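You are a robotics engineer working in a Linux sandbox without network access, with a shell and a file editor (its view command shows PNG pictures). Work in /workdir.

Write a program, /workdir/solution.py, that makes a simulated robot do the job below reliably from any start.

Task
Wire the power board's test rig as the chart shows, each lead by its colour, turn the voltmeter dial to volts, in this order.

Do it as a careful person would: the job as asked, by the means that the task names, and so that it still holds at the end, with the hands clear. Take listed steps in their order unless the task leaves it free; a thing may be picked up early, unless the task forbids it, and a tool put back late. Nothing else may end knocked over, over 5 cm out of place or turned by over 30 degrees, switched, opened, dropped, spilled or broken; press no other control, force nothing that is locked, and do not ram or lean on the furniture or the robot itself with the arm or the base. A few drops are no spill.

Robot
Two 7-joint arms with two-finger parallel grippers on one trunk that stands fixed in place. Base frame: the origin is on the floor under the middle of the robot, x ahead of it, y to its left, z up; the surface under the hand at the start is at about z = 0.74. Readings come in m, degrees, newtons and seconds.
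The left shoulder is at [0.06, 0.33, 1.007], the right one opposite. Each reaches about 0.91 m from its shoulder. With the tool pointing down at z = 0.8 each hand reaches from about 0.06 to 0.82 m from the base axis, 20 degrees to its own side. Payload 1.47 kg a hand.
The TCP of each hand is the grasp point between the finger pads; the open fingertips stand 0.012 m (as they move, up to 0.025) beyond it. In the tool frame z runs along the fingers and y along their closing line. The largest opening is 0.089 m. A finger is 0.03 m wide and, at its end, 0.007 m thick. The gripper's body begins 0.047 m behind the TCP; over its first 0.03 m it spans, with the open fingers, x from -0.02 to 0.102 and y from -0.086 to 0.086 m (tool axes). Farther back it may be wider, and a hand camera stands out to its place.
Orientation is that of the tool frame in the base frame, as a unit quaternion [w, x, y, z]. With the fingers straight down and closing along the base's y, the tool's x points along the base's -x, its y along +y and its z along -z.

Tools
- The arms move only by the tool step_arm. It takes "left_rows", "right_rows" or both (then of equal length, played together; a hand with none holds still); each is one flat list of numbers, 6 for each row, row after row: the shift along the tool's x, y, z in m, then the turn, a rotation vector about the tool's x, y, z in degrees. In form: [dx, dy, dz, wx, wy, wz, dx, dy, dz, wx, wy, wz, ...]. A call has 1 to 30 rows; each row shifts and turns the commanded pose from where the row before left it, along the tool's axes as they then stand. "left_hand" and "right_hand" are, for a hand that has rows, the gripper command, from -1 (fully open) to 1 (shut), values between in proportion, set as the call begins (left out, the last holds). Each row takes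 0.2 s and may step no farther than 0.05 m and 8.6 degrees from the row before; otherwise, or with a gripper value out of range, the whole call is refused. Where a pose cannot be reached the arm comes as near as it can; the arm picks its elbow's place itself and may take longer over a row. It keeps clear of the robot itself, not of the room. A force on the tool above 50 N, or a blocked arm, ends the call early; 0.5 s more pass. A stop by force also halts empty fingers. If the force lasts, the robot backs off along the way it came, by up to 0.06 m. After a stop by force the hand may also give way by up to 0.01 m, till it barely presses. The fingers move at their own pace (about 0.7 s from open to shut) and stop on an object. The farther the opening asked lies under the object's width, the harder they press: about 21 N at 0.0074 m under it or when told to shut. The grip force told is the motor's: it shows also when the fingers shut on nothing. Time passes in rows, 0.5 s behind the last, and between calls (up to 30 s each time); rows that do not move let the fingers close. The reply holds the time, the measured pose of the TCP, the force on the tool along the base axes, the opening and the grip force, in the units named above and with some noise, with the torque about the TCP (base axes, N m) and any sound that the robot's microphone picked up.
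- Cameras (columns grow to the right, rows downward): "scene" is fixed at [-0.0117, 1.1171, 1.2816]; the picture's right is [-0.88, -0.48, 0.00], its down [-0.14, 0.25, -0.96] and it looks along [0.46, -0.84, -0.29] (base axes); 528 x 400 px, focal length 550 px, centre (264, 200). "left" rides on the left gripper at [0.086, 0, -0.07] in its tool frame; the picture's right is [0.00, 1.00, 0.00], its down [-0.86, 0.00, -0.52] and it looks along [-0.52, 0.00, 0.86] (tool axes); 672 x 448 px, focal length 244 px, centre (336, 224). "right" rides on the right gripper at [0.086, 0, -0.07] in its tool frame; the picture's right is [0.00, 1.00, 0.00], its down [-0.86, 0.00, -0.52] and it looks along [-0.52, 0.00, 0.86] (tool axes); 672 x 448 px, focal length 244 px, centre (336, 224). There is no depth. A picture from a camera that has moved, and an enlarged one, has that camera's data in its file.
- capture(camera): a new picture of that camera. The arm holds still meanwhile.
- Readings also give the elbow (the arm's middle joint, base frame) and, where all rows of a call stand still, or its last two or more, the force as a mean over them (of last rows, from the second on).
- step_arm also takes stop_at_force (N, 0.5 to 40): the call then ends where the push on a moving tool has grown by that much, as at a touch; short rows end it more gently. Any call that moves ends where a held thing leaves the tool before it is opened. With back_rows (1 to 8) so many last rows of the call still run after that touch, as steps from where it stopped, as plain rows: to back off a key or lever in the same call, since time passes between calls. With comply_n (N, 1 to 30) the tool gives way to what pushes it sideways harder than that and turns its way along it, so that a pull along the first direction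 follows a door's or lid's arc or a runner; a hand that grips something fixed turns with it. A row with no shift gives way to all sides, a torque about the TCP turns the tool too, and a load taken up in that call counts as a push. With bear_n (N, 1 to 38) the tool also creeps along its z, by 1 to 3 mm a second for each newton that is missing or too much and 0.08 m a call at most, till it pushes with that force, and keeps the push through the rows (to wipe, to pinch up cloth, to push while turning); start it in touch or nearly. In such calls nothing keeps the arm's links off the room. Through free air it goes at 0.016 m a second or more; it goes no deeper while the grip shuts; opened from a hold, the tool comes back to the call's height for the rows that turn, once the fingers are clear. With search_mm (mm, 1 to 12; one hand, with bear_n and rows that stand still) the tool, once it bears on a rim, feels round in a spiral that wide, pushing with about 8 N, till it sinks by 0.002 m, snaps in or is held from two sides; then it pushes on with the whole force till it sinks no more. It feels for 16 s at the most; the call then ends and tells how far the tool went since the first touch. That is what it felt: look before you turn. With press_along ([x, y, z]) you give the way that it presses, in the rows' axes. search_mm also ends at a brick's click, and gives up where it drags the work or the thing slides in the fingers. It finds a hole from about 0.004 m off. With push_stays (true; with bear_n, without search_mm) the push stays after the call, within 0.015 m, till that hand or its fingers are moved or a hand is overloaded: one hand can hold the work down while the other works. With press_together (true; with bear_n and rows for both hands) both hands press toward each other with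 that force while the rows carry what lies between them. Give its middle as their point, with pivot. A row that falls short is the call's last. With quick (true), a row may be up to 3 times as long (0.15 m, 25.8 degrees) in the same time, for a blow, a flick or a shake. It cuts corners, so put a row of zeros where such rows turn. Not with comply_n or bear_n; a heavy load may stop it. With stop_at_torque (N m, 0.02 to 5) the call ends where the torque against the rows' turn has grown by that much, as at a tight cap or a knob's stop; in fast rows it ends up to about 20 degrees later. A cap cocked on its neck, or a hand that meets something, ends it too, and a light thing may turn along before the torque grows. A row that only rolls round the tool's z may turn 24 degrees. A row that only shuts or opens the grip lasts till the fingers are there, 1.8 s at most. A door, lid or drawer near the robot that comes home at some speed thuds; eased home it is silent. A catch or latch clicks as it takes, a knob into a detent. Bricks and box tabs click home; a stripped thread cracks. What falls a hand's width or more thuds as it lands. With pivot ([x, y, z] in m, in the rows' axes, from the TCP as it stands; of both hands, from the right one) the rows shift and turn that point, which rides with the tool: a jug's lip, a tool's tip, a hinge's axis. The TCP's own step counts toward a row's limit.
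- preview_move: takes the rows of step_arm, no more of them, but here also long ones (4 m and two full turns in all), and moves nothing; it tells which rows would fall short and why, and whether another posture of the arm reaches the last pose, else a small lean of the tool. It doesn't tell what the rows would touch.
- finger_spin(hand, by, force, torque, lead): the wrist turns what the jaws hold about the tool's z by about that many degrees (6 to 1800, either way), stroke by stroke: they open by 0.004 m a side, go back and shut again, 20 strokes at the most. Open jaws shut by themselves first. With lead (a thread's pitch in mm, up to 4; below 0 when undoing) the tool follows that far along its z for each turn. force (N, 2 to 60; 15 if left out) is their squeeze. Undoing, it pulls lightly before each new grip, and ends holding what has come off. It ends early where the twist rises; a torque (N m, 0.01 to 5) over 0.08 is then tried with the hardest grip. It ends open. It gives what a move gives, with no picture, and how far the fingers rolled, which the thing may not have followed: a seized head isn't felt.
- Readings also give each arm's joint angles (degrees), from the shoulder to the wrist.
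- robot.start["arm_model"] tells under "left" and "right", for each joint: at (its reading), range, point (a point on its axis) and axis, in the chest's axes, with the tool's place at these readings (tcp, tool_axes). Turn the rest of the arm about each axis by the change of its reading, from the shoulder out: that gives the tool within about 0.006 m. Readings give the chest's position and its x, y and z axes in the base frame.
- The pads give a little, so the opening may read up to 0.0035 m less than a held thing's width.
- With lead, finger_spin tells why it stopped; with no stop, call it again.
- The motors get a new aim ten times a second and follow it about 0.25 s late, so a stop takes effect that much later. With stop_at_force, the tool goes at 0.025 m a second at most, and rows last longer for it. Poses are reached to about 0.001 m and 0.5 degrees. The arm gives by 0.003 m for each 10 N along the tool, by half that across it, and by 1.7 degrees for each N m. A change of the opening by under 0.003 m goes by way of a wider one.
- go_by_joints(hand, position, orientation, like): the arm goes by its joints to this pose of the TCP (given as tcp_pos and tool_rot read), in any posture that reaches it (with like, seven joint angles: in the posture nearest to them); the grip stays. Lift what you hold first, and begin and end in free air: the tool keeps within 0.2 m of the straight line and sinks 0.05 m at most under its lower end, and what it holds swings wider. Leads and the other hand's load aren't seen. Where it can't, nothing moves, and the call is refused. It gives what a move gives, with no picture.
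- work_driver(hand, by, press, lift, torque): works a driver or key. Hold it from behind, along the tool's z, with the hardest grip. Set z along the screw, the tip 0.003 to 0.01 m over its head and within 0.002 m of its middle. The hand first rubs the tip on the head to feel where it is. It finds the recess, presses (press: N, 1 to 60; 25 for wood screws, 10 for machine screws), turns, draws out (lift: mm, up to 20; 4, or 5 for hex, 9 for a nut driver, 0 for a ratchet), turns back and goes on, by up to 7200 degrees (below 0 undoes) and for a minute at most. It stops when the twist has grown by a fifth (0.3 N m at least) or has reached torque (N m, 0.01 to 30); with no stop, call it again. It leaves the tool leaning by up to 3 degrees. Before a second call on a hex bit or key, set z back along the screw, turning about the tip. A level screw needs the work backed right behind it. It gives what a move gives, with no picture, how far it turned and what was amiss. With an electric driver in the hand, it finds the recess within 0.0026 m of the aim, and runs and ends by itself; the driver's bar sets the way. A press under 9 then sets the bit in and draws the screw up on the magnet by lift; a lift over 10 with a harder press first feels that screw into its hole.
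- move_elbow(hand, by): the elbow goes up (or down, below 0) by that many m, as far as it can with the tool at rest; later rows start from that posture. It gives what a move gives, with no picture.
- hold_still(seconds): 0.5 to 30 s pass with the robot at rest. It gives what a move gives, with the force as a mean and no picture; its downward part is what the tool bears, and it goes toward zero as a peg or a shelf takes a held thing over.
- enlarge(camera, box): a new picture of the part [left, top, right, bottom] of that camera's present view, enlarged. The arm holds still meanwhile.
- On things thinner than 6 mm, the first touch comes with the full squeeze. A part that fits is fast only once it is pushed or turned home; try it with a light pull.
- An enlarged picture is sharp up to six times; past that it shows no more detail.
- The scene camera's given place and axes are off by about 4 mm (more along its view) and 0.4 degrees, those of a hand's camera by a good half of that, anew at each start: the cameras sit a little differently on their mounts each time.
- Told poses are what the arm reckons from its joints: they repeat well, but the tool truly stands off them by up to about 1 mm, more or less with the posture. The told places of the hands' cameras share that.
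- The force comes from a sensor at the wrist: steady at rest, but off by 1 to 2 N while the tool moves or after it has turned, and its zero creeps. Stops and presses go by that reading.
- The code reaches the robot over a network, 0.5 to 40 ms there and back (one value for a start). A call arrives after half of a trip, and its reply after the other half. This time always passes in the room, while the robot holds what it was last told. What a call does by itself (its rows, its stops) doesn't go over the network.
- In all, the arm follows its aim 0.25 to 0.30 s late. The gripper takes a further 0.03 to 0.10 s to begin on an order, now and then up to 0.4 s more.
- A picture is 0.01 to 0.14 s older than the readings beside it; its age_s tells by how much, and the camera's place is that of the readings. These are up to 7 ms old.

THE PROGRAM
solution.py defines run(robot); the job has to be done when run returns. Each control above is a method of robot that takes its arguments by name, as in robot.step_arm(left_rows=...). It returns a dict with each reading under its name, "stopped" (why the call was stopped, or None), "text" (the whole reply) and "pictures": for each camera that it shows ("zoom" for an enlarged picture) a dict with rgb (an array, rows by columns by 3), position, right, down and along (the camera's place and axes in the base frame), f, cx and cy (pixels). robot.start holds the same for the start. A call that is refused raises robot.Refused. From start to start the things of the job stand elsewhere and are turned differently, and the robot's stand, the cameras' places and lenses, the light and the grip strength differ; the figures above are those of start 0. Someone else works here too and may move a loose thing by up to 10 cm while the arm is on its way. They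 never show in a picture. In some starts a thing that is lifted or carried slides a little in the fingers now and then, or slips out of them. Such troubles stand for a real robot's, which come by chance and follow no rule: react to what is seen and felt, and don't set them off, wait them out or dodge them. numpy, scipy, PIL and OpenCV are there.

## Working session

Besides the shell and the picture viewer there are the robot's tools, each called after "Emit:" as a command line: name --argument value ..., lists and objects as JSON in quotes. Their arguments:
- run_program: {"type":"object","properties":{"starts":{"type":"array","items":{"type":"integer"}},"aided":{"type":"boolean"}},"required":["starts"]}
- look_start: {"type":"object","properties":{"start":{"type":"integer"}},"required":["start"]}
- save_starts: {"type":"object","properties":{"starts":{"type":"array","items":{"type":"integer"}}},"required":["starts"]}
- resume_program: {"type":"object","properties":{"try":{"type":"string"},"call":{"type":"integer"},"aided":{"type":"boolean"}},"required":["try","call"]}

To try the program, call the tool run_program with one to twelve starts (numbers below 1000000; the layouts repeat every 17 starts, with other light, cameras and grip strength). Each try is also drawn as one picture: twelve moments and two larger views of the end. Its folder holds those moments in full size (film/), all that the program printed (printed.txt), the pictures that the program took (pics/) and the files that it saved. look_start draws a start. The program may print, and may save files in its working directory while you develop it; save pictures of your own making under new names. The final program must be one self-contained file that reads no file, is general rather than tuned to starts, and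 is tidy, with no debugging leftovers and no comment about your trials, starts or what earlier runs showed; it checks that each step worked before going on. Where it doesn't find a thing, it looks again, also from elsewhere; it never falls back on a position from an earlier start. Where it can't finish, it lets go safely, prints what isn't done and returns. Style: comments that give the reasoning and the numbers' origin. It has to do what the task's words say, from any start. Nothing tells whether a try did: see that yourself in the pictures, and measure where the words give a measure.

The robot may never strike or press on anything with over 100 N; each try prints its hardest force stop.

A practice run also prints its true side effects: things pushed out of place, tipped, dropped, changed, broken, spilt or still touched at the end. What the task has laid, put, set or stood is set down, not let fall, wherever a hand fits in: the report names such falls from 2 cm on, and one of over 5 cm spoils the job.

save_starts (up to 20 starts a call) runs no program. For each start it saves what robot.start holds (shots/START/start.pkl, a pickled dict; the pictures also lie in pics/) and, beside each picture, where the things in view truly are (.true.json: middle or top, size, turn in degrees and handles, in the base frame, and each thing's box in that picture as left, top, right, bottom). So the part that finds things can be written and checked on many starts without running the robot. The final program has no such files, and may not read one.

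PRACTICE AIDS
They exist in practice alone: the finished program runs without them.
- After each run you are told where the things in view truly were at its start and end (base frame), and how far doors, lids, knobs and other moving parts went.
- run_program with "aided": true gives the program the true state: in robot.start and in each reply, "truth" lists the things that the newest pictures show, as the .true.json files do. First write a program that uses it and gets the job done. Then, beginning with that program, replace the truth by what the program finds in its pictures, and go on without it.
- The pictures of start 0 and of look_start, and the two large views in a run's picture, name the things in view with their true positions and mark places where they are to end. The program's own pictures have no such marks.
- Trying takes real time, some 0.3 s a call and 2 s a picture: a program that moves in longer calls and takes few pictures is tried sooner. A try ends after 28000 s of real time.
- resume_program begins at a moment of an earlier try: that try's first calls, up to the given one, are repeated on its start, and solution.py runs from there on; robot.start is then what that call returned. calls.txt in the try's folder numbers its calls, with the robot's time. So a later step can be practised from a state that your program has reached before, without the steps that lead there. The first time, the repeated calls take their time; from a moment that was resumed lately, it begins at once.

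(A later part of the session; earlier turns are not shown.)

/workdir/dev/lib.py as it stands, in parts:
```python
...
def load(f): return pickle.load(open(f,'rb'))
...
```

```bash
cd /workdir && cat src/80_job.py
```

```text
# ---------------------------------------------------------------- the job

class Job:
    def __init__(self, robot):
        self.body = Body(robot)
        self.entered, self.failures = {}, []
        self.chance = np.random.default_rng(0)

    def pair(self, x, y, z, lean=0.0):
        return {hand: (np.array([x, SIDE[hand] * y, z]), tool_axes(0, lean)) for hand in HANDS}

    def find_rig(self):
        """Finds the sockets, makes their row the working frame and reads the words on the boxes."""
        body = self.body
        for x, y, z, lean in ((0.33, 0.16, 1.05, 30), (0.30, 0.26, 1.0, 35), (0.38, 0.14, 1.1, 20)):
            for hand, pose in self.pair(x, y, z, lean).items():
                body.go_by_joints(hand, *pose)
            body.call("step_arm", left_rows=[0.0] * 12, right_rows=[0.0] * 12, left_hand=-1, right_hand=-1)
            shots = [(hand, body.glance(hand)) for hand in HANDS]
            body.calibrate()
            row = find_socket_row([view.remounted(body.mounts[hand].error) for hand, view in shots])
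            if len(row) >= 8:
                break
        else:
            raise Trouble("the rig's sockets weren't found")
        body.origin, body.axes = row_frame(row)
        shots, sharp = [(hand, view.within(body.origin, body.axes)) for hand, view in shots], []
        level, half = np.median(row[:, 2]), np.ptp(row[:, 1]) / 2
        for number, y in enumerate((0.13, half - 0.055, 0.21, half)):
            body.move_both(self.pair(-0.12, y, level + 0.148, 30))
            for hand in HANDS:
                shots.append((hand, body.glance(hand)))
                face = corners([0], SIDE[hand] * y + np.array([-0.16, 0.16]), [level - 0.06, level + 0.065])
                sharp.append((hand, body.enlarge(hand, face)))
            if number and body.calibrate():
                sockets = measure_sockets(shots + sharp, body.mounts, level)
                note("rig", len(row), len(sockets), np.round(row[:, 1], 3))  #DBG
                if len(sockets) >= (len(row) if number < 3 else 2 * len(COLOURS)):
                    break
        else:
            raise Trouble("the sockets couldn't be measured")
        origin, axes = row_frame(sockets)
        body.origin, body.axes = body.origin + body.axes @ origin, body.axes @ axes
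        self.sockets = (sockets - origin) @ axes
        self.level = self.sockets[:, 2].mean()
        self.table = self.level - SOCKET_HEIGHT
        self.legend = Legend([view.remounted(body.mounts[hand].error).within(origin, axes) for hand, view in sharp],
                             self.sockets)
        keep("rig", origin=body.origin, axes=body.axes, sockets=self.sockets, errors={h: m.error for h, m in body.mounts.items()}, sharp=[view.remounted(body.mounts[hand].error).within(origin, axes) for hand, view in sharp])  #DBG

    def read_wiring(self):
        """{colour: its two sockets}, as the chart has it."""
        ends = {}
        chart = corners([CHART_X], [-0.32, 0.32], self.level + np.array([0.05, 0.42]))
        for x, y, rise in ((-0.15, 0.13, 0.39), (-0.2, 0.22, 0.42), (-0.11, 0.16, 0.33)):
            self.body.move_both(self.pair(x, y, self.level + rise, 55))
            for hand in HANDS:
                view = self.body.look(hand, chart)
                keep("chart", view=view)  #DBG
                ends.update(read_chart(view, self.legend))
                if len(set(ends.values())) == 2 * len(COLOURS):
                    return {colour: (ends[colour, 0], ends[colour, 1]) for colour in COLOURS}
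        raise Trouble("the chart couldn't be read")

    def survey(self, number=0):
        """Both hands look down on the table; a higher number looks from elsewhere."""
        y, x = ((0.21, -0.19), (0.3, -0.17), (0.14, -0.22))[number % 3]
        self.body.move_both(self.pair(x, y, self.table + 0.39))
        views = [self.body.look(hand, corners([-0.39, 0.02], SIDE[hand] * y + np.array([-0.26, 0.26]), [self.table]))
                 for hand in HANDS]
        table = TableMap(views, self.table)
        self.wired = {colour: [s for s in sockets if s in self.entered and table.shows_plug(colour, self.sockets[s])]
                      for colour, sockets in self.wiring.items()}
        bench = self.bench(table)
        keep("survey", views=views, table=self.table, leads=bench.leads, wired=self.wired, failures=self.failures)  #DBG
        note("SURVEY", self.wired, [(l.colour, l.found) for l in bench.leads if not all(l.found)], len(bench.leads))  #DBG
        return bench

    def bench(self, table):
        leads = [find_lead(table, colour, self.wired[colour], self.sockets) for colour in COLOURS]
        shoulders = {hand: self.body.from_base([0.06, SIDE[hand] * 0.33, 1.007])[:2] for hand in HANDS}
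        return Bench(table, [lead for lead in leads if lead], self.sockets, self.wiring, shoulders, self.failures)

    def aside(self, hand):
        """Where a hand waits while the other works."""
        return self.body.from_base([0.33, SIDE[hand] * 0.45, 1.1]), tool_axes()

    def blame(self, grip, why, weight=0.6):
        """Remember a place where a grip came to nothing, so that the next plan tries something else."""
        note("  FAIL", why)  #DBG
        self.failures.append((grip.lead.colour, grip.place, weight))

    def look_closely(self, bench, grip):
        """The same grip as seen from right above it, where the hand then stays; or None."""
        hand, pose = grip.hand, hand_pose(grip.place, self.table + 0.11, grip.yaw, grip.lean)
        self.body.move_both({hand: (pose[0] + 0.07 * Z, pose[1]), other(hand): self.aside(other(hand))})
        if not self.body.settle(hand, *pose, opening=0.024):
            return self.blame(grip, "no way to the look")
        square = corners((-0.04, 0.04), (-0.055, 0.055), [0]) @ turn(Z, grip.yaw).T
        view = self.body.look(hand, square + [*grip.place, self.table])
        bench.table.add(view, grip.place)
        bench, grips = self.bench(bench.table), []
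        keep("close", view=view, place=grip.place, leads=bench.leads)  #DBG
        for lead in bench.leads:
            for turned in (lead, lead.flipped()) if lead.colour == grip.lead.colour else ():
                nodes = (PLUG_NODES if grip.thickness > 0.01 else range(CABLE + 1, NODES - CABLE - 1))
                nodes = [n for n in nodes if np.linalg.norm(at_nodes(turned.chain, n) - grip.place) < 0.018
                         and sample(bench.table.evidence(lead.colour), at_nodes(turned.chain, n)[None]) > 0.6]
                if grip.thickness < 0.01 or turned.found[0] and turned.homes[0] is None:
                    grips += bench.grips(turned, nodes, [hand], grip.lean)
        grips = [each for each in grips if abs(each.yaw - grip.yaw) < 45 and each.risk < 0.6]
        return min(grips, key=lambda each: each.risk) if grips else self.blame(grip, "not there or not free")

    def lower_to_table(self, hand, grip, place, yaw):
        """Down till the fingertips touch; returns the pinch's height then, or None if they are caught early."""
        # With a lean the fingertips' rear edge is the lower one.
        expected = self.table + 0.006 + FINGER_HALF_WIDTH * np.sin(np.radians(grip.lean))
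        near, axes = hand_pose(place, expected + 0.006, yaw, grip.lean)
        if not self.body.settle(hand, near, axes, step=0.005, stop_at_force=4):
            return None
        self.body.shift(hand, -0.011 * Z, step=0.001, stop_at_force=2.5)
        position, axes = self.body.pose(hand)
        height = (position + PINCH * axes[:, 2])[2]
        note("  touch", round((height - expected) * 1000, 1))  #DBG
        return height if height < expected + 0.0028 else None       # a cable under a finger is 4 mm

    def take(self, grip):
        """Grip the lead; returns the pinch's height as it lay, or None with the hand empty."""
        body, hand = self.body, grip.hand
        body.move(hand, *hand_pose(grip.place, self.table + 0.06, grip.yaw, grip.lean), opening=grip.opening, step=0.02)
        height = self.lower_to_table(hand, grip, grip.place, grip.yaw)
        if height is None:
            return self.blame(grip, "landed on something")
        body.shift(hand, 0.0005 * Z)
        body.set_fingers(hand, 0.0)
        if not self.holds(grip):
            body.set_fingers(hand, grip.opening)
            return self.blame(grip, "empty or too much", 0.3)
        return height

    def holds(self, grip):
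        """The pads give, so a 4 mm cable reads 3 mm and a plug 12; a second cable adds 3 or more."""
        return -0.0022 < self.body.opening(grip.hand) - grip.thickness < 0.0015

    def carry(self, grip, way, height):
        """Lift and go this way, but no farther than the lead follows freely; returns whether it got there."""
        way = np.vstack([[*self.pinch(grip.hand)[:2], self.yaw(grip.hand)], way])
        route = [hand_pose(stop[:2], height, stop[2], grip.lean) for stop in way]
        return self.body.follow({grip.hand: route}, step=0.02, stop_at_force=6) and self.holds(grip)

    def pinch(self, hand):
        position, axes = self.body.pose(hand)
        return position + PINCH * axes[:, 2]

    def yaw(self, hand):
        return wound(hand, yaw_of(-self.body.pose(hand)[1][:, 0]))

    def set_down(self, grip):
        if self.body.opening(grip.hand) > 0.001:
            self.lower_to_table(grip.hand, grip, self.pinch(grip.hand)[:2], self.yaw(grip.hand))
        self.body.set_fingers(grip.hand, 0.02)

    def rise(self, hand):
        """Up and back from the bulb. Just over the leads the fingers open wider, so that no plug sticks between them."""
        body = self.body
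        if body.pose(hand)[0][2] < self.table + 0.08:
            body.shift(hand, [-0.006, 0, 0.016], step=0.008, stop_at_force=8)
            body.shift(hand, [-0.012, 0, 0.04], step=0.008, stop_at_force=8, opening=0.032)
        position = body.pose(hand)[0]
        if position[2] < self.table + 0.2:
            body.move(hand, [position[0] - 0.015, position[1], self.table + 0.21])

    def push_home(self, grip, socket, height):
        """From before the socket till the plug snaps in; returns whether it is fast."""
        body, hand = self.body, grip.hand

        def pose(gap):
            return hand_pose(grip.before(self.sockets[socket], gap), height, 0.0, LEAN)

        if not body.settle(hand, *pose(0.007), step=0.005, stop_at_force=6) or not self.holds(grip):
            return False
        body.heard = ""
        # The 15 mm pin slides in with up to 6 N, so more is the rim; its last 5 mm take 10 N.
        if body.move(hand, *pose(-0.008), step=0.002, stop_at_force=9):
            body.move(hand, *pose(-0.026), step=0.001, stop_at_force=18)
        for width in (5, 8):
            if "snap" not in body.heard and self.holds(grip):
                body.move(hand, still=1, bear_n=14, search_mm=width, press_along=(body.pose(hand)[1].T @ X).tolist())
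        note("  depth", np.round((pose(-0.015)[0] - body.pose(hand)[0]) * 1000, 1), "snap" in body.heard)  #DBG
        return "snap" in body.heard

    def plug_in(self, bench, grip, socket):
        grip = self.look_closely(bench, grip)
        if grip is None:
            return False
        way = grip.way_to_socket(self.sockets[socket])
        ends = [(grip.place, 0.006, grip.yaw), (way[4, :2], CARRY_LIFT, way[4, 2]),
                (grip.before(self.sockets[socket], -0.02), SOCKET_HEIGHT, 0.0)]
        if not self.body.in_reach(grip.hand, [hand_pose(p, self.table + z, yaw, LEAN) for p, z, yaw in ends]):
            return self.blame(grip, "out of reach")
        height = self.take(grip)
        if height is None:
            return False
        # The plug's axis lay 6 mm over the table, wherever the hand was then.
        fast = self.carry(grip, way, height + CARRY_LIFT) and self.push_home(grip, socket, height + SOCKET_HEIGHT - 0.006)
        position = self.pinch(grip.hand)
        if position[0] > grip.before(self.sockets[socket], 0.0)[0]:
            self.entered[socket] = grip.hand, position[1]
        if fast:
            self.body.set_fingers(grip.hand, 0.02)
            return True
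        self.blame(grip, "not plugged in", 0.2)
        if self.body.opening(grip.hand) > 0.001:    # back to where it lay, which was free
            if position[0] > way[-1, 0]:
                self.body.shift(grip.hand, (way[-1, 0] - position[0]) * X, step=0.003, stop_at_force=25)
            passed = np.linalg.norm(way[:, :2] - position[:2], axis=1).argmin()
            self.carry(grip, np.vstack([way[:passed][::-1], [*grip.place, grip.yaw]]), height + CARRY_LIFT)
        self.set_down(grip)
        return False

    def press_home(self, socket):
        """Grip a wired plug again and push it to its stop; returns whether it is there.

        Only friction holds the plugs, so moving one lead may have eased another's plug out a little."""
        body, (hand, y) = self.body, self.entered[socket]
        place = np.array([0.015 - PLUG_NODES[0] * LINK - 0.001, y])
        above = hand_pose(place - [0.03, 0], self.level + 0.06, 0.0, LEAN)
        if body.pose(hand)[0][2] > self.table + 0.2:
            self.rise(other(hand))
            body.move_both({hand: (above[0] + 0.1 * Z, above[1]), other(hand): self.aside(other(hand))})
        for _ in range(3):
            body.move(hand, *above, opening=0.022)
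            body.move(hand, *hand_pose(place - [0.007, 0], self.level + 0.014, 0.0, LEAN), step=0.01, stop_at_force=5)
            travel = None
            if body.settle(hand, *hand_pose(place, self.level + 0.001, 0.0, LEAN), step=0.004, stop_at_force=5):
                body.set_fingers(hand, 0.0)
                if body.opening(hand) > 0.009:
                    body.shift(hand, 0.016 * X, step=0.001, stop_at_force=16)
                    travel = self.pinch(hand)[0] - place[0]
                body.set_fingers(hand, 0.02)
            note("  pressed", socket, travel and round(travel * 1000, 1))  #DBG
            body.move(hand, *above, step=0.01, stop_at_force=8)
            if travel is not None and travel < 0.004:    # after a longer way the fingers may have met the box first
                return True
        return False

    def shift_lead(self, bench, planned, way):
        grip = self.look_closely(bench, planned)
        if grip is None:
            return False
        way = grip.way_to(way[-1, :2] + grip.place - planned.place, way[-1, 2] + grip.yaw - planned.yaw, 5)
        if not self.body.in_reach(grip.hand, [hand_pose(stop[:2], self.table + 0.006, stop[2], 0.0)
                                              for stop in (np.r_[grip.place, grip.yaw], way[2], way[-1])]):
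            return self.blame(grip, "out of reach", 0.3)
        height = self.take(grip)
        if height is None:
            return False
        arrived = self.carry(grip, way, height + SHIFT_LIFT)
        self.set_down(grip)
        return arrived or self.blame(grip, "shift cut short", 0.2)

    def wire(self):
        """Plug after plug, each chosen from a new look at the table, till the look shows all of them in."""
        self.wiring, idle, unpressed = self.read_wiring(), 0, None
        for _ in range(60):     # ten plugs, each with several tries and helping moves
            bench = self.survey(idle)
            worked = False
            if all(len(sockets) == 2 for sockets in self.wired.values()):
                if unpressed == []:
                    return
                unpressed = [socket for socket in unpressed or sorted(self.entered, key=self.entered.get)
                             if not self.press_home(socket)]
                worked = not unpressed
            elif any(None in lead.homes for lead in bench.leads):
                unpressed = None
                grip, socket = bench.next_plug()
                note("WIRE", grip.lead.colour, socket, grip.hand, np.round(grip.place, 3), round(grip.yaw), round(grip.risk, 2))  #DBG
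                if grip.risk < 0.5:
                    worked = self.plug_in(bench, grip, socket)
                    keep("wire", lead=grip.lead, socket=socket, worked=worked)  #DBG
                elif shift := bench.next_shift(grip.lead, socket, self.chance):
                    note("SHIFT", shift[0].lead.colour, shift[0].node, shift[0].hand, np.round(shift[0].place * 1000), round(shift[0].yaw), np.round(shift[1][-1] * [1000, 1000, 1]))  #DBG
                    worked = self.shift_lead(bench, *shift)
                    keep("shift", lead=shift[0].lead, node=shift[0].node, place=shift[0].place, yaw=shift[0].yaw, way=shift[1], foreseen=bench.foreseen, worked=worked)  #DBG
                else:
                    self.blame(grip, "nothing frees it")
            for hand in HANDS:
                self.rise(hand)
            idle = 0 if worked else idle + 1
            fade = 0.5 if worked else 0.9
            self.failures = [(colour, place, weight * fade) for colour, place, weight in self.failures]
        raise Trouble("not all plugs could be put in")

    def look_at_dial(self, hand, guess):
        for aside, back in ((0.05, 0.01), (0.08, 0.04)):
            views = []
            for side in (1, -1):
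                self.body.move(hand, guess + [-back, side * aside, 0.135], tool_axes(), still=1)
                views.append(self.body.look(hand, guess + corners([-0.05, 0.05], [-0.09, 0.09], [-0.01])))
            keep("dial", views=views, guess=guess)  #DBG
            dial = measure_dial(views, guess)
            if dial is not None:
                return dial
        raise Trouble("the dial wasn't made out")

    def turn_dial(self):
        """Turn the dial by its bar till the pointer stands at VOLTS, as a look afterwards shows."""
        body, meter = self.body, self.legend.title_likeness(Word.typeset("METER")).argmax()
        guess = self.sockets[self.legend.box == meter].mean(0) + [0.04, 0, 0.078]
        hand = "right" if guess[1] < 0 else "left"
        body.move_both({hand: (guess + [-0.05, 0, 0.2], tool_axes()), other(hand): self.aside(other(hand))})
        for tries_left in range(4, -1, -1):
            centre, pointer, volts = self.look_at_dial(hand, guess)
            note("DIAL", np.round(centre, 4), round(pointer, 1), round(volts, 1))  #DBG
            if abs(wrap(volts - pointer)) < 7:
                return
            if not tries_left:
                raise Trouble("the dial doesn't stay at VOLTS")
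            # The bar is the same from both ends: take it from the one that leaves the wrist room.
            yaw = wound(hand, wrap(2 * pointer) / 2)
            yaws = np.linspace(yaw, yaw + wrap(volts - pointer), 7)
            # Tipped back by 10 degrees, about the rig's y, the hand clears the display behind the dial.
            route = [(centre - 0.003 * Z - 0.017 * axes[:, 2], axes) for axes in (turn(Y, -10) @ tool_axes(y) for y in yaws)]
            (position, axes), back = route[0], -0.03 * route[0][1][:, 2]
            body.move(hand, position + 3 * back, axes, opening=0.026)
            if body.settle(hand, position + back, axes, step=0.02) and body.move(hand, position, step=0.005, stop_at_force=5):
                body.set_fingers(hand, 0.007)       # 5 mm under the bar's width: a light grip
                if body.opening(hand) > 0.009:
                    body.follow({hand: route[1:]}, still=1, stop_at_force=15)
                body.set_fingers(hand, 0.018)
            body.shift(hand, 3 * back, step=0.01, stop_at_force=10)


def run(robot):
    job = Job(robot)
    job.find_rig()
    job.wire()
    job.turn_dial()
    job.survey()
```

View /tmp/a.png

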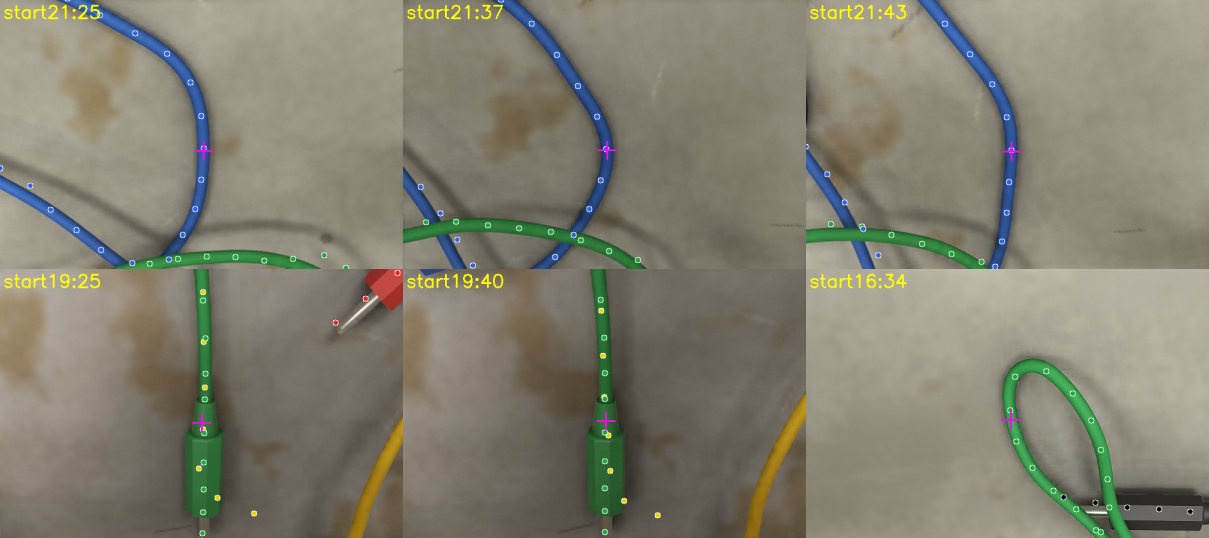

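```bash
cd /workdir && cat dev/close.py dev/seq.py dev/sum.py dev/lib.py; ls runs
```

```text
# close.py run:k ... : close looks with the chains as traced
exec(open('dev/lib.py').read())
ims=[]
for a in sys.argv[1:]:
    run,k=a.split(':'); K=kept(f'{run}/k{int(k):03d}_close'); v=K['view']; im=v.rgb.copy(); t=kept(f'{run}/k*_survey')['table']
    for l in K['leads']:
        p=v.project(np.column_stack([l.chain,t+l.heights()]))
        for q in p:
            if abs(q).max()<2000: cv2.circle(im,tuple(map(int,q)),5,(255,255,255),-1); cv2.circle(im,tuple(map(int,q)),4,tuple(map(int,PAL[COLOURS.index(l.colour)])),-1)
    cv2.drawMarker(im,tuple(map(int,v.project(np.r_[K['place'],t+.003]))),(255,0,255),0,30,2)
    cv2.putText(im,a[4:],(5,30),0,1,(255,255,0),2); ims.append(cv2.resize(im,None,fx=.6,fy=.6,interpolation=cv2.INTER_AREA))
while len(ims)%3: ims.append(ims[0]*0)
show(np.vstack([np.hstack(ims[i:i+3]) for i in range(0,len(ims),3)]))
# seq.py run first last : surveys with traced chains (thin), the op and what was foreseen (dashed)
exec(open('dev/lib.py').read())
run,a,b=sys.argv[1],int(sys.argv[2]),int(sys.argv[3]); sc=float(sys.argv[4]) if len(sys.argv)>4 else .5
fs=sorted(glob.glob(f'runs/{run}/k*.pkl')); R=kept(f'{run}/k*_rig'); ims=[]
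def flatmap(views,h):
    out=None
    for v in views:
        f,seen=v.flatten(np.r_[0.03,0.65,h+.004],-Y*.001,-X*.001,(1300,420)); f=f/np.median(f[seen],0)*150
        if out is None: out=f*seen[...,None]
        else: m=seen.copy(); m[:,:650]=False; out[m]=f[m]
    return np.clip(out,0,255).astype(np.uint8).copy()
px=lambda p:np.round((np.array([0.03,.65])-p)[...,::-1]*1000*8).astype(np.int32)
for i,f in enumerate(fs):
    n=int(f.split('/')[-1][1:4])
    if not(a<=n<=b and 'survey' in f): continue
    K=_un(load(f)); im=flatmap(K['views'],K['table'])
    for l in K['leads']: cv2.polylines(im,[px(l.chain)],False,(255,255,255),1,cv2.LINE_AA,3)
    for g in fs[i+1:i+3]:
        if 'survey' in g: break
        O=_un(load(g))
        if 'shift' in g:
            for p in O['foreseen']: cv2.circle(im,tuple(map(int,px(p))),20,(255,0,255),-1,cv2.LINE_AA,3)
            cv2.arrowedLine(im,tuple(map(int,px(O['place']))),tuple(map(int,px(O['way'][-1,:2]))),(0,255,255),2,cv2.LINE_AA,3)
        if 'wire' in g: cv2.arrowedLine(im,tuple(map(int,px(O['lead'].chain[3]))),tuple(map(int,px(R['sockets'][O['socket'],:2]))),(0,255,255),2,cv2.LINE_AA,3,.05)
    im=cv2.resize(im[:,200:1150],None,fx=sc,fy=sc,interpolation=cv2.INTER_AREA); cv2.putText(im,str(n),(3,im.shape[0]-5),0,.6,(255,255,0),2); ims.append(im)
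c=3 if sc<=.5 else 2 if sc<=.75 else 1
while len(ims)%c: ims.append(ims[0]*0)
show(np.vstack([np.hstack(ims[i:i+c]) for i in range(0,len(ims),c)]))
import sys,re,glob
for pat in sys.argv[1:]:
  for d in sorted(glob.glob(f'/workdir/runs/{pat}')):
    out=[];cur=None;wired=None
    for l in open(d+'/log.txt'):
        l=l.rstrip()
        if l.startswith('keep') and 'survey' in l: k=l.split()[1][:4]
        if l.startswith('SURVEY'):
            n=sum(len(x.split(',')) for x in re.findall(r"\[([\d, ]+)\]",l.split('}')[0])); out.append(f'{k} n{n}'+(' '+l.split('}')[1].strip() if l.split('}')[1].strip()!='[] 5' else ''))
        elif l.startswith('WIRE'):
            m=re.match(r'WIRE (\w+) (\d+) (\w).*\[(.*)\] (\S+) (\S+)',l); out[-1]+=f' {m[1][:3]}{m[2]}{m[3]} y{m[5]} r{m[6]}'
        elif l.startswith('SHIFT'): out[-1]+=' S:'+re.sub(r'\s+',' ',l[6:])
        elif l.startswith(('  FAIL','  touch','  depth','  pressed')): out[-1]+=' '+re.sub(r'\s+',' ',l[2:]).replace('touch ','t').replace('depth ','').replace('True','').replace('pressed ','p')
        elif l.startswith('preview'): out[-1]+=' PREVIEW'
        elif l.startswith(('DIAL','rig')): out.append(re.sub(r'\[.*','',l) if l.startswith('rig') else l)
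        elif 'went since' in l: out[-1]+=' search'
        elif 'heard' in l and 'snap' not in l and 'click' not in l and out: out[-1]+=' '+re.search(r'heard: \S+',l)[0]
    print('==',d.split('/')[-1]); print('\n'.join(out)); print(open(d+'/printed.txt').read()[-600:])
import sys,pickle,time,re,glob,json
from PIL import Image
def load(f): return pickle.load(open(f,'rb'))
for _f in sorted(glob.glob('/workdir/src/*.py')): exec(compile(open(_f).read(),_f,'exec'))
S7=[0,2,3,5,6,8,10,11,13,15]
def toolview(pic,h):
    a=np.array([[0,1,0],[-.8560,0,-.5170],[-.5170,0,.8560]])
    v=View.of(pic); return View(v.rgb,np.array([0.086,0.0003,-0.0704] if h=='l' else [0.0854,0.0004,-0.0696]),Rotation.from_matrix(a).as_matrix(),v.lens)
def cal7(s,h): return Mount([toolview(load(f'runs/007_start{s}/{n}{h}.pkl')[0],h) for n in 'ABCK'])
def show(a,f='/tmp/a.png'): Image.fromarray(np.clip(a,0,255).astype(np.uint8)).save(f)
OFFS=np.array([.661,.609,.526,.480,.434,.352,.306,.260,.214,.168,.076,.024,-.028])
def dial_of(s): return np.array([t for t in json.load(open(f'/workdir/shots/{s%17}/pics/000_scene.true.json'))['things']+json.load(open(f'/workdir/shots/{s%17}/pics/000_right.true.json'))['things'] if 'dial' in t['name']][0]['centre'])
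PAL=np.array([[230,40,40],[240,210,0],[30,170,60],[50,100,230],[0,0,0],[90,90,90],[225,225,225]],np.uint8)
def draw(table,leads,extra=(),scale=1):
    im=PAL[table.labels].copy(); im=(im*0.5+112).astype(np.uint8)
    im=cv2.resize(im,None,fx=scale,fy=scale,interpolation=cv2.INTER_NEAREST)
    def px(p): return np.round(((map_pixels(p)[...,::-1]+.5)*scale-.5)*8).astype(np.int32)
    for l in list(leads)+list(extra):
        if l is None: continue
        c=tuple(int(x) for x in PAL[COLOURS.index(l.colour)]*0.8)
        cv2.polylines(im,[px(l.chain)],False,c,1,cv2.LINE_AA,3)
        for k in (0,-1): cv2.circle(im,tuple(int(x) for x in px(l.chain[k])),20,(255,0,255) if l.found[k] else (0,255,255),-1,cv2.LINE_AA,3)
    return im
SOCK=np.array([[0,f-.3165,0.782] for f in OFFS])
def _un(v):
    if isinstance(v,dict): return View(*v['VIEW']) if 'VIEW' in v else Lead(*v['LEAD']) if 'LEAD' in v else {k:_un(x) for k,x in v.items()}
    if isinstance(v,(list,tuple)): return type(v)(_un(x) for x in v)
    return v
def kept(pat,i=0): return _un(load(sorted(glob.glob('/workdir/runs/'+pat+'.pkl'))[i]))
def note(*a): print(*a)
def keep(*a,**k): pass
002_start0
003_start0
004_start0
005_start10
006_start1
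006_start16
006_start5
007_start0
007_start10
007_start11
007_start13
007_start15
007_start2
007_start3
007_start5
007_start6
007_start8
008_start0
008_start8
009_start1
009_start10
009_start11
009_start12
009_start14
009_start15
009_start16
009_start3
009_start4
009_start7
009_start8
009_start9
010_start1
010_start12
010_start16
011_start0
012_start17
012_start19
012_start20
012_start21
012_start22
012_start23
012_start24
012_start25
```

```bash
cd /workdir && for k in k025 k037 k043; do grep -A9 "keep $k" runs/012_start21/log.txt | cut -c1-220; echo; done; grep -A9 "keep k034" runs/010_start16/log.txt | cut -c1-220; python dev/sum.py '012_start21' '012_start19' | cut -c1-200
```

```text
keep k025_close
  308.5 l [-142.   -67.8   78.4] yaw -1 F[0.1, 0.3, 0.5] o20.4 j7 -143 
  311.5 l [-141.8  -67.7   30.8] yaw -1 F[-0.2, -0.2, 0.2] o20.4 j7 -147 
  313.0 l [-141.4  -68.3   29.1] yaw -1 F[0.1, 0.2, 0.8] o20.7 j7 -147 stopped in row 5 : changed by as much as was asked; the commanded pose now lies on the row's line, as far along as the tool got
  touch 4.4
  FAIL landed on something
keep k026_shift
  314.3 l [-148.7  -68.2   44.8] yaw -1 F[-0.3, -0.2, 0.3] o20.4 j7 -145 
  316.5 l [-160.   -68.2   85. ] yaw -1 F[0.0, 0.3, 0.2] o31.6 j7 -141 
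  317.9 l [-175.2  -68.1  208.9] yaw -1 F[0.3, 0.5, -0.9] o31.6 j7 -132 

keep k037_close
  470.3 l [-173.2  -77.3   78.2] yaw 36 F[-1.1, -0.3, 0.0] o26.9 j7 -113 
  473.3 l [-173.6  -77.6   32. ] yaw 35 F[0.4, -0.1, 0.3] o26.9 j7 -118 
  474.4 l [-173.3  -77.5   30.7] yaw 35 F[0.1, 0.5, -0.2] o26.9 j7 -118 
  476.0 l [-173.   -77.9   28.6] yaw 35 F[-0.4, -0.1, 1.4] o26.9 j7 -118 stopped in row 5 : changed by as much as was asked; the commanded pose now lies on the row's line, as far along as the tool got
  touch 3.9
  FAIL landed on something
keep k038_shift
  477.3 l [-179.6  -76.8   43.7] yaw 35 F[0.1, 0.0, -0.6] o26.9 j7 -116 
  479.5 l [-191.9  -76.5   83.9] yaw 35 F[0.6, 0.3, 0.3] o31.6 j7 -109 

keep k043_close
  531.8 l [-182.2  -56.3   77.9] yaw 26 F[0.6, -0.2, 0.2] o18.8 j7 -121 
  534.8 l [-181.8  -58.    31.7] yaw 26 F[0.3, -0.3, 0.4] o18.8 j7 -127 
  535.9 l [-181.6  -57.9   30.7] yaw 26 F[-0.4, -0.1, 0.2] o18.8 j7 -127 
  537.1 l [-182.3  -56.8   31.1] yaw 26 F[0.2, -0.2, 0.4] o18.8 j7 -128 
  538.6 l [-181.8  -57.1   29. ] yaw 26 F[-0.4, 0.0, 1.3] o18.8 j7 -128 stopped in row 5 : changed by as much as was asked; the commanded pose now lies on the row's line, as far along as the tool got
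  touch 4.3
  FAIL landed on something
keep k044_shift
  540.0 l [-188.1  -56.7   44.3] yaw 26 F[-0.4, -0.1, 0.1] o18.8 j7 -125 

keep k034_close
  457.9 r [-173.  -355.1   79.3] yaw 12 F[-0.9, 1.1, -0.3] o27.6 j7 -159 
  460.6 r [-172.6 -355.7   31.3] yaw 12 F[0.0, -0.1, 0.1] o27.6 j7 -153 
  462.1 r [-172.8 -355.6   28.8] yaw 12 F[0.0, 0.0, 1.0] o27.6 j7 -153 stopped in row 5 : changed by as much as was asked; the commanded pose now lies on the row's line, as far along as the tool got
  touch 3.4
  FAIL landed on something
keep k035_shift
  465.2 r [-178.4 -356.    89.8] yaw 12 F[0.0, -0.2, -0.1] o27.6 j7 -158 
  466.5 r [-193.4 -356.3  210.3] yaw 12 F[-0.2, -0.3, -0.2] o27.6 j7 -161 
  468.4 l [-169.6  299.7  389.8] yaw -0 F[0.5, 0.9, 0.9] o11.6 j7 -162 
== 012_start21
rig 13 13 
k003 n0 yel1l y-18 r0.02 t0.7 [-1.9 0. 2.7] 
k006 n1 gre10r y-14 r0.03 t-0.1 [-0.4 -0.4 1.4] 
k009 n2 gre8r y7 r0.03 t-0.7 [ 1.2 -0.5 0.8] 
k012 n3 bla11r y-36 r0.03 t0.2 [-0.6 -0.2 2.1] 
k015 n4 red0l y65 r0.04 t0.5 [0.7 0.4 1. ] 
k018 n5 blu6r y41 r0.05 t1.9 [-3.1 -0.8 1. ] 
k021 n6 [('black', (True, False))] 5 red2l y-64 r2.22 S:red 9 right [-83. 17.] -58 [-123. 103. -36.] PREVIEW FAIL out of reach
k024 n6 blu3r y-53 r1.87 S:blue 15 left [-152. -68.] 8 [-257. 121. 14.] t4.4 FAIL landed on something
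k027 n6 red2l y-64 r2.21 S:red 12 right [-97. 47.] -62 [-157. 124. -35.] t-0.1 t-0.3
k030 n6 [('black', (True, False))] 5 red2l y-46 r0.04 t0.2 search search [-4.9 1. 0.5] 
k033 n7 [('black', (True, False))] 5 yel5l y-4 r0.02 t0.2 [-0.7 0. 1.1] 
k036 n8 [('black', (True, False))] 5 blu3r y-52 r1.73 S:blue 17 left [-174. -77.] 36 [-274. 46. 133.] t3.9 FAIL landed on something
k039 n8 blu3r y-52 r1.79 S:blue 20 right [-187. -101.] -111 [-218. -74. -130.] t0.4 t-0.1
k042 n8 blu3r y-10 r1.03 S:blue 16 left [-192. -62.] 31 [-213. -25. 98.] t4.3 FAIL landed on something
k045 n8 blu3r y-11 r1.03 S:blue 18 left [-203. -73.] 53 [-231. 1. 150.] t0.4 t0.1
k048 n8 blu3l y49 r0.03 t0.2 search [-2.8 -1.7 0.5] 
k051 n9 bla9r y-122 r0.05 t0.4 [ 0.1 -0.8 1. ] 
k054 n10 p5 0.7 p3 0.5 p2 -0.2 p1 0.6 p0 0.5 p11 0.7 p10 0.7 p9 -0.0 p8 0.1 p6 0.2
k055 n10
DIAL [ 0.0403 -0.3169  0.8608] 150.1 89.5
DIAL [ 0.0407 -0.3166  0.8612] 89.9 90.4
k058 n10

== 012_start19
rig 13 13 
k003 n0 bla11r y17 r0.02 t0.4 [-3.3 -0.2 2.6] 
k006 n1 yel5l y-22 r0.02 t0.4 [-3.2 0.1 2.6] 
k009 n2 red0l y-8 r0.02 t0.5 [-4.4 -0.1 2.2] 
k012 n3 gre8r y-42 r0.04 t0.2 search [-5.9 1.3 0.2] 
k015 n4 blu3r y-33 r0.03 t0.2 search [-4.8 -0.2 -0.1] 
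k018 n5 bla9l y87 r0.05 t-0.2 search search [-4. -3.5 2.6] 
k021 n6 gre10l y-45 r1.04 S:green 23 right [-192. 50.] 54 [-227. -68. 56.] t0.2 t-0.5
k024 n6 gre10l y3 r0.03 FAIL not there or not free
k027 n6 yel1l y64 r0.04 t0.2 [ 0. -0.2 0.7] 
k030 n7 red2l y-48 r1.01 S:red 21 left [-209. 204.] 111 [-209. 416. 193.] t0.5
k033 n7 red2l y-76 r2.04 S:red 23 left [-222. 432.] 5 [-192. 252. -22.] t0.2 t-0.2
k036 n7 red2l y-45 r0.1 t0.2 [-1.4 -0. 0. ] 
k039 n8 gre10l y-2 r0.06 FAIL not there or not free
k042 n8 gre10l y-2 r0.6 S:green 7 right [-85. -1.] -5 [-100. 96. -2.] t0.4 t-0.4
k045 n8 gre10l y20 r0.03 t0.2 FAIL not plugged in t0.2
k048 n8 blu6r y-76 r0.05 t0.2 FAIL not plugged in t0.1
k051 n8 gre10l y26 r0.19 t0.3 FAIL not plugged in t0.5
k054 n8 blu6r y-68 r0.21 t0.3 [-1.7 -0.3 1.2] 
k057 n9 gre10l y53 r0.2 t0.2 FAIL not plugged in t0.3
k060 n9 gre10l y54 r0.37 t0.1 search search [-0.9 -1.1 3.5] 
k063 n10 p10 -0.3 p9 0.8 p5 1.2 p2 -0.8 p1 -0.7 p0 0.0 p11 0.2 p8 0.8 p6 -0.2 p3 None p3 None p3 None
k064 n10 p3 0.9
k065 n10
DIAL [ 0.0398 -0.3166  0.8616] 149.9 89.9
DIAL [ 0.0413 -0.3163  0.8598] 89.9 90.6
k068 n10
```

```bash
cd /workdir && export OMP_NUM_THREADS=1 && python dev/seq.py 012_start19 39 63 0.7 && awk '/keep k045/,/keep k048/' runs/012_start19/log.txt | cut -c1-200
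```

```text
keep k045_survey
SURVEY {'red': [2, 0], 'yellow': [1, 5], 'green': [8], 'blue': [3], 'black': [9, 11]} [] 5
  plan [('green', 10, np.float64(0.03), 0.22), ('blue', 6, np.float64(0.05), 0.24)]
WIRE green 10 left [-0.073  0.098] 20 0.03
  610.8 l [-75.   96.3 199.6] yaw 20 F[-0.2, 0.0, 0.3] o24.1 j7 -123 
  610.8 r [-213.8 -481.8  360.6] yaw -0 F[0.2, -0.1, -0.5] o32.0 j7 -161 
  612.2 l [-75.1  97.4 128.8] yaw 20 F[-0.4, -0.4, 0.0] o24.1 j7 -132 
keep k046_close
  615.0 l [-74.4  97.   78.6] yaw 20 F[-0.3, -0.3, 0.0] o20.9 j7 -143 
  618.0 l [-74.2  96.2  32.6] yaw 20 F[0.3, 0.3, 0.1] o20.9 j7 -150 
  620.3 l [-74.1  96.   26.6] yaw 20 F[-0.1, -0.4, 1.0] o20.9 j7 -151 stopped in row 9 : changed by as much as was asked; the commanded pose now lies on the row's line, as far along as the tool got
  touch 0.2
  621.1 l [-74.2  96.1  26.6] yaw 20 F[-0.4, -0.5, 0.6] o21.2 j7 -151 
  622.0 l [-74.1  96.1  26.7] yaw 20 F[-0.1, -0.4, 0.5] o11.9 j7 -151 
  629.6 l [-101.4    8.1   72.6] yaw 14 F[3.2, 2.7, -0.5] o11.9 j7 -138 stopped in row 13 : changed by as much as was asked; the commanded pose now lies on the row's line, as far along as the tool got
  FAIL not plugged in
  635.0 l [-75.   94.6  72. ] yaw 19 F[-0.1, 0.1, 0.0] o11.9 j7 -145 
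  637.6 l [-74.7  95.4  32.7] yaw 19 F[0.5, -0.3, 0.1] o11.9 j7 -149 
  638.7 l [-75.3  94.3  32.8] yaw 19 F[-0.4, -0.2, 0.1] o11.9 j7 -149 
  641.0 l [-75.1  94.   26.6] yaw 19 F[0.0, 0.0, 0.2] o11.9 j7 -150 stopped in row 9 : changed by as much as was asked; the commanded pose now lies on the row's line, as far along as the tool got
  touch 0.2
  642.0 l [-75.2  94.1  26.6] yaw 19 F[-0.4, -0.1, -0.1] o20.2 j7 -150 
keep k047_wire
  643.3 l [-81.9  94.   42.4] yaw 19 F[0.5, 0.4, 0.0] o20.2 j7 -146 
  645.5 l [-93.6  94.3  82.4] yaw 19 F[-0.3, 0.0, -0.2] o32.0 j7 -136 
  646.9 l [-108.7   94.2  209.7] yaw 19 F[-0.2, 0.4, 0.0] o32.0 j7 -114 
  649.2 l [-170.7  299.6  389.9] yaw 0 F[-0.1, -0.3, -0.3] o32.0 j7 -143 
  649.2 r [-170.7 -299.8  389.4] yaw -0 F[0.2, -0.1, -0.1] o32.0 j7 -146 
keep k048_survey
```

View /tmp/a.png

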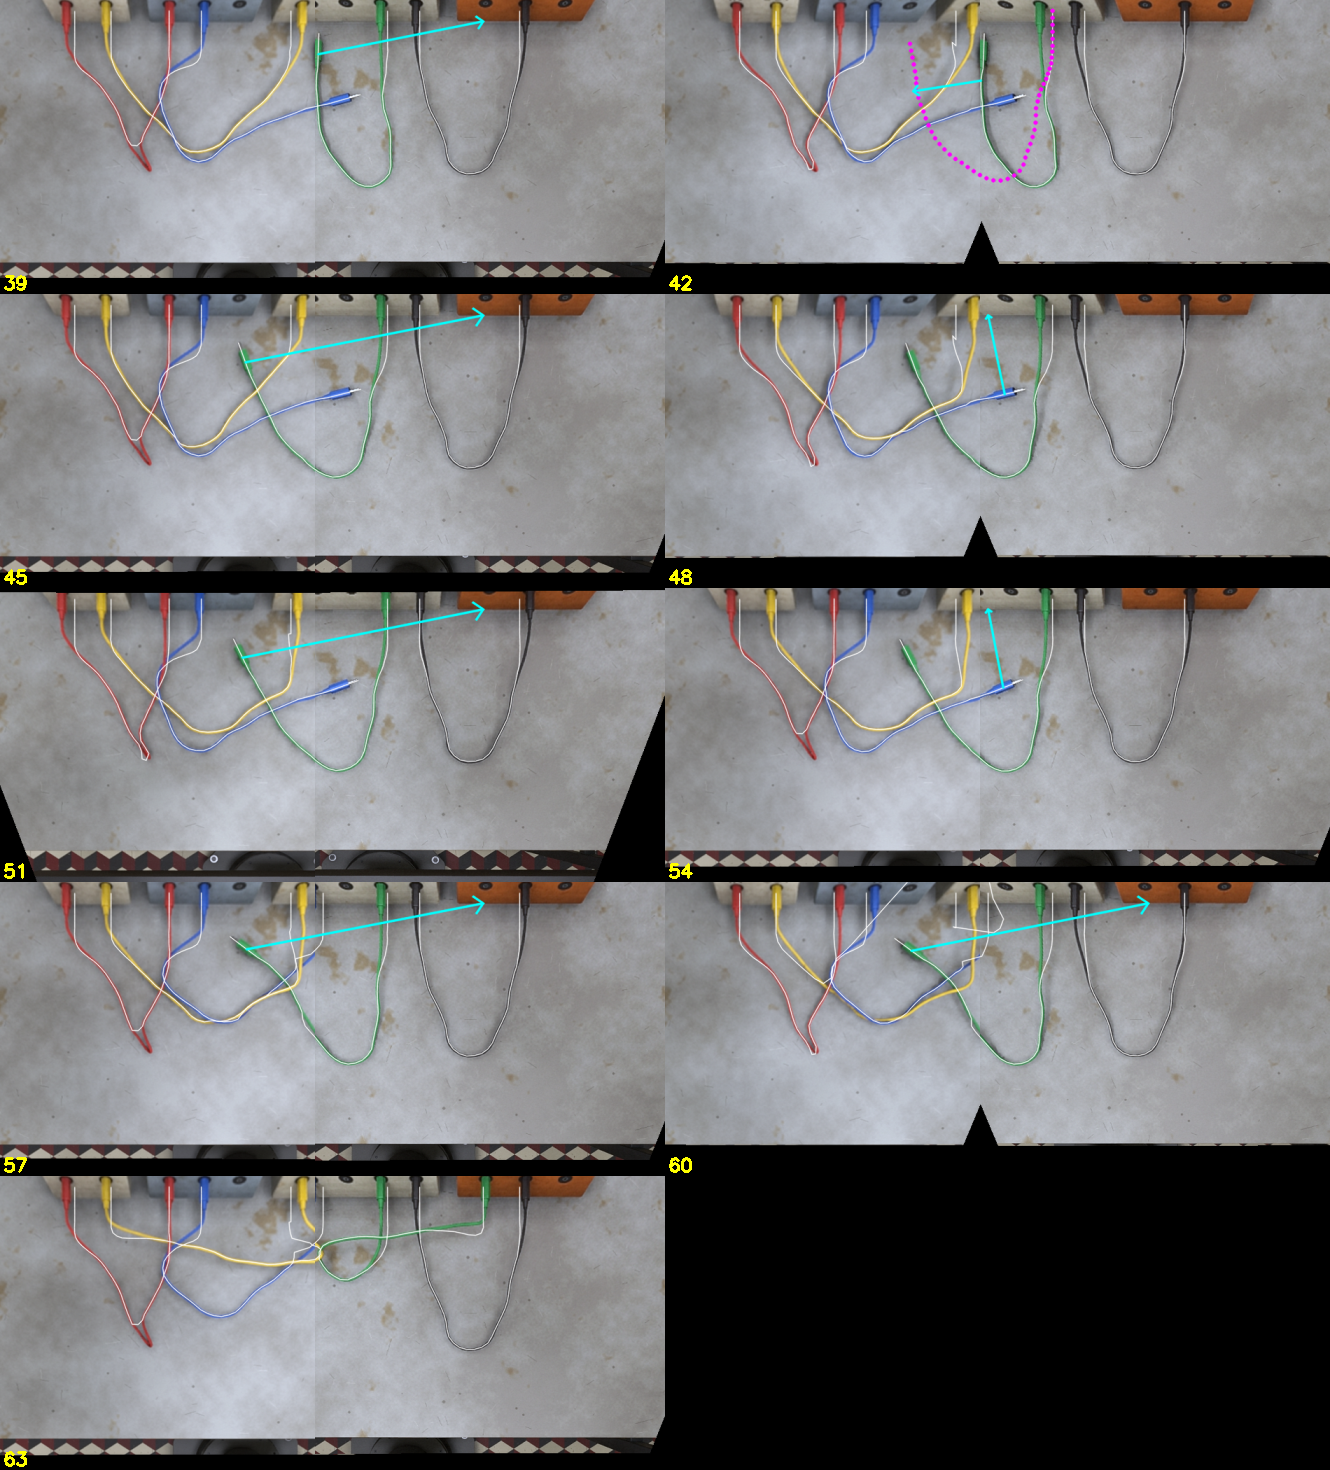

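```bash
cd /workdir && python - <<'E'
import pickle
s=pickle.load(open('shots/0/start.pkl','rb'))
for h in ('left','right'):
    m=s['arm_model'][h]
    print(h, m if not isinstance(m,dict) else {k:v for k,v in m.items() if k!='joints'})
    if isinstance(m,dict) and 'joints' in m:
        for j in m['joints']: print(j)
E
grep -h -B3 "^preview" runs/01[02]*/log.txt | cut -c1-330 | grep -v "^keep\|^--" | head -40
```

```text
left {'at': [52.07, -17.56, -13.99, 105.02, -4.22, 92.05, -141.45], 'range': [[-175.0, 175.0], [-116.0, 118.0], [-175.0, 175.0], [-3.0, 181.0], [-175.0, 175.0], [-95.0, 178.0], [-175.0, 175.0]], 'point': [[0.06, 0.33, 0.0], [0.06, 0.33, 0.0], [0.0057, 0.3997, 0.2794], [0.0455, 0.3692, 0.2947], [0.3146, 0.162, 0.3841], [0.3146, 0.162, 0.3841], [0.374, 0.1147, 0.2871]], 'axis': [[0.0, 0.0, -1.0], [0.7887, 0.6147, 0.0], [0.1854, -0.2379, -0.9534], [0.6237, 0.7783, -0.0729], [-0.7815, 0.6229, -0.0356], [0.6233, 0.782, 0.0007], [-0.0003, -0.0007, 1.0]], 'slides': [False, False, False, False, False, False, False], 'tcp': [0.3741, 0.1148, 0.1373], 'tool_axes': [[-1.0, 0.0002, -0.0003], [0.0002, 1.0, 0.0007], [0.0003, 0.0007, -1.0]]}
right {'at': [61.84, -30.76, -23.45, 116.85, -11.72, 91.74, -138.87], 'range': [[-175.0, 175.0], [-116.0, 118.0], [-175.0, 175.0], [-3.0, 181.0], [-175.0, 175.0], [-95.0, 178.0], [-175.0, 175.0]], 'point': [[0.06, -0.33, 0.0], [0.06, -0.33, 0.0], [-0.0107, -0.4621, 0.2518], [0.0272, -0.4355, 0.2764], [0.2941, -0.2241, 0.3627], [0.2941, -0.2241, 0.3627], [0.3514, -0.1742, 0.2657]], 'axis': [[0.0, 0.0, 1.0], [-0.8817, 0.4719, 0.0], [-0.2413, -0.4509, 0.8593], [-0.6475, 0.7344, 0.2035], [0.7539, 0.6563, 0.0305], [-0.6566, 0.7543, 0.0005], [-0.0003, 0.0004, -1.0]], 'slides': [False, False, False, False, False, False, False], 'tcp':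 [0.3513, -0.1741, 0.1159], 'tool_axes': [[-1.0, 0.0015, 0.0003], [0.0015, 1.0, 0.0004], [-0.0003, 0.0004, -1.0]]}
  290.8 r [-82.9  18.  129.1] yaw -58 F[-0.3, 0.3, -0.5] o23.5 j7 -52 
  292.0 r [-82.1  16.9 129. ] yaw -59 F[-0.3, 0.2, -0.6] o23.5 j7 -52 
preview right hand would fall short: row 3 (row 3: joint 1 at its end (1 is at the shoulder); short by 0.031 m and 7.0 degrees; another posture of the arm reaches the last pose)
  431.9 r [-118.6   39.3  199.2] yaw -18 F[0.0, -0.4, -0.3] o32.4 j7 -104 
  433.2 r [-118.5   40.2  129.1] yaw -17 F[-0.4, 0.1, 0.2] o24.4 j7 -100 
preview right hand would fall short: row 3 (row 3: joint 1 at its end (1 is at the shoulder); short by 0.035 m and 7.0 degrees; another posture of the arm reaches the last pose)
```

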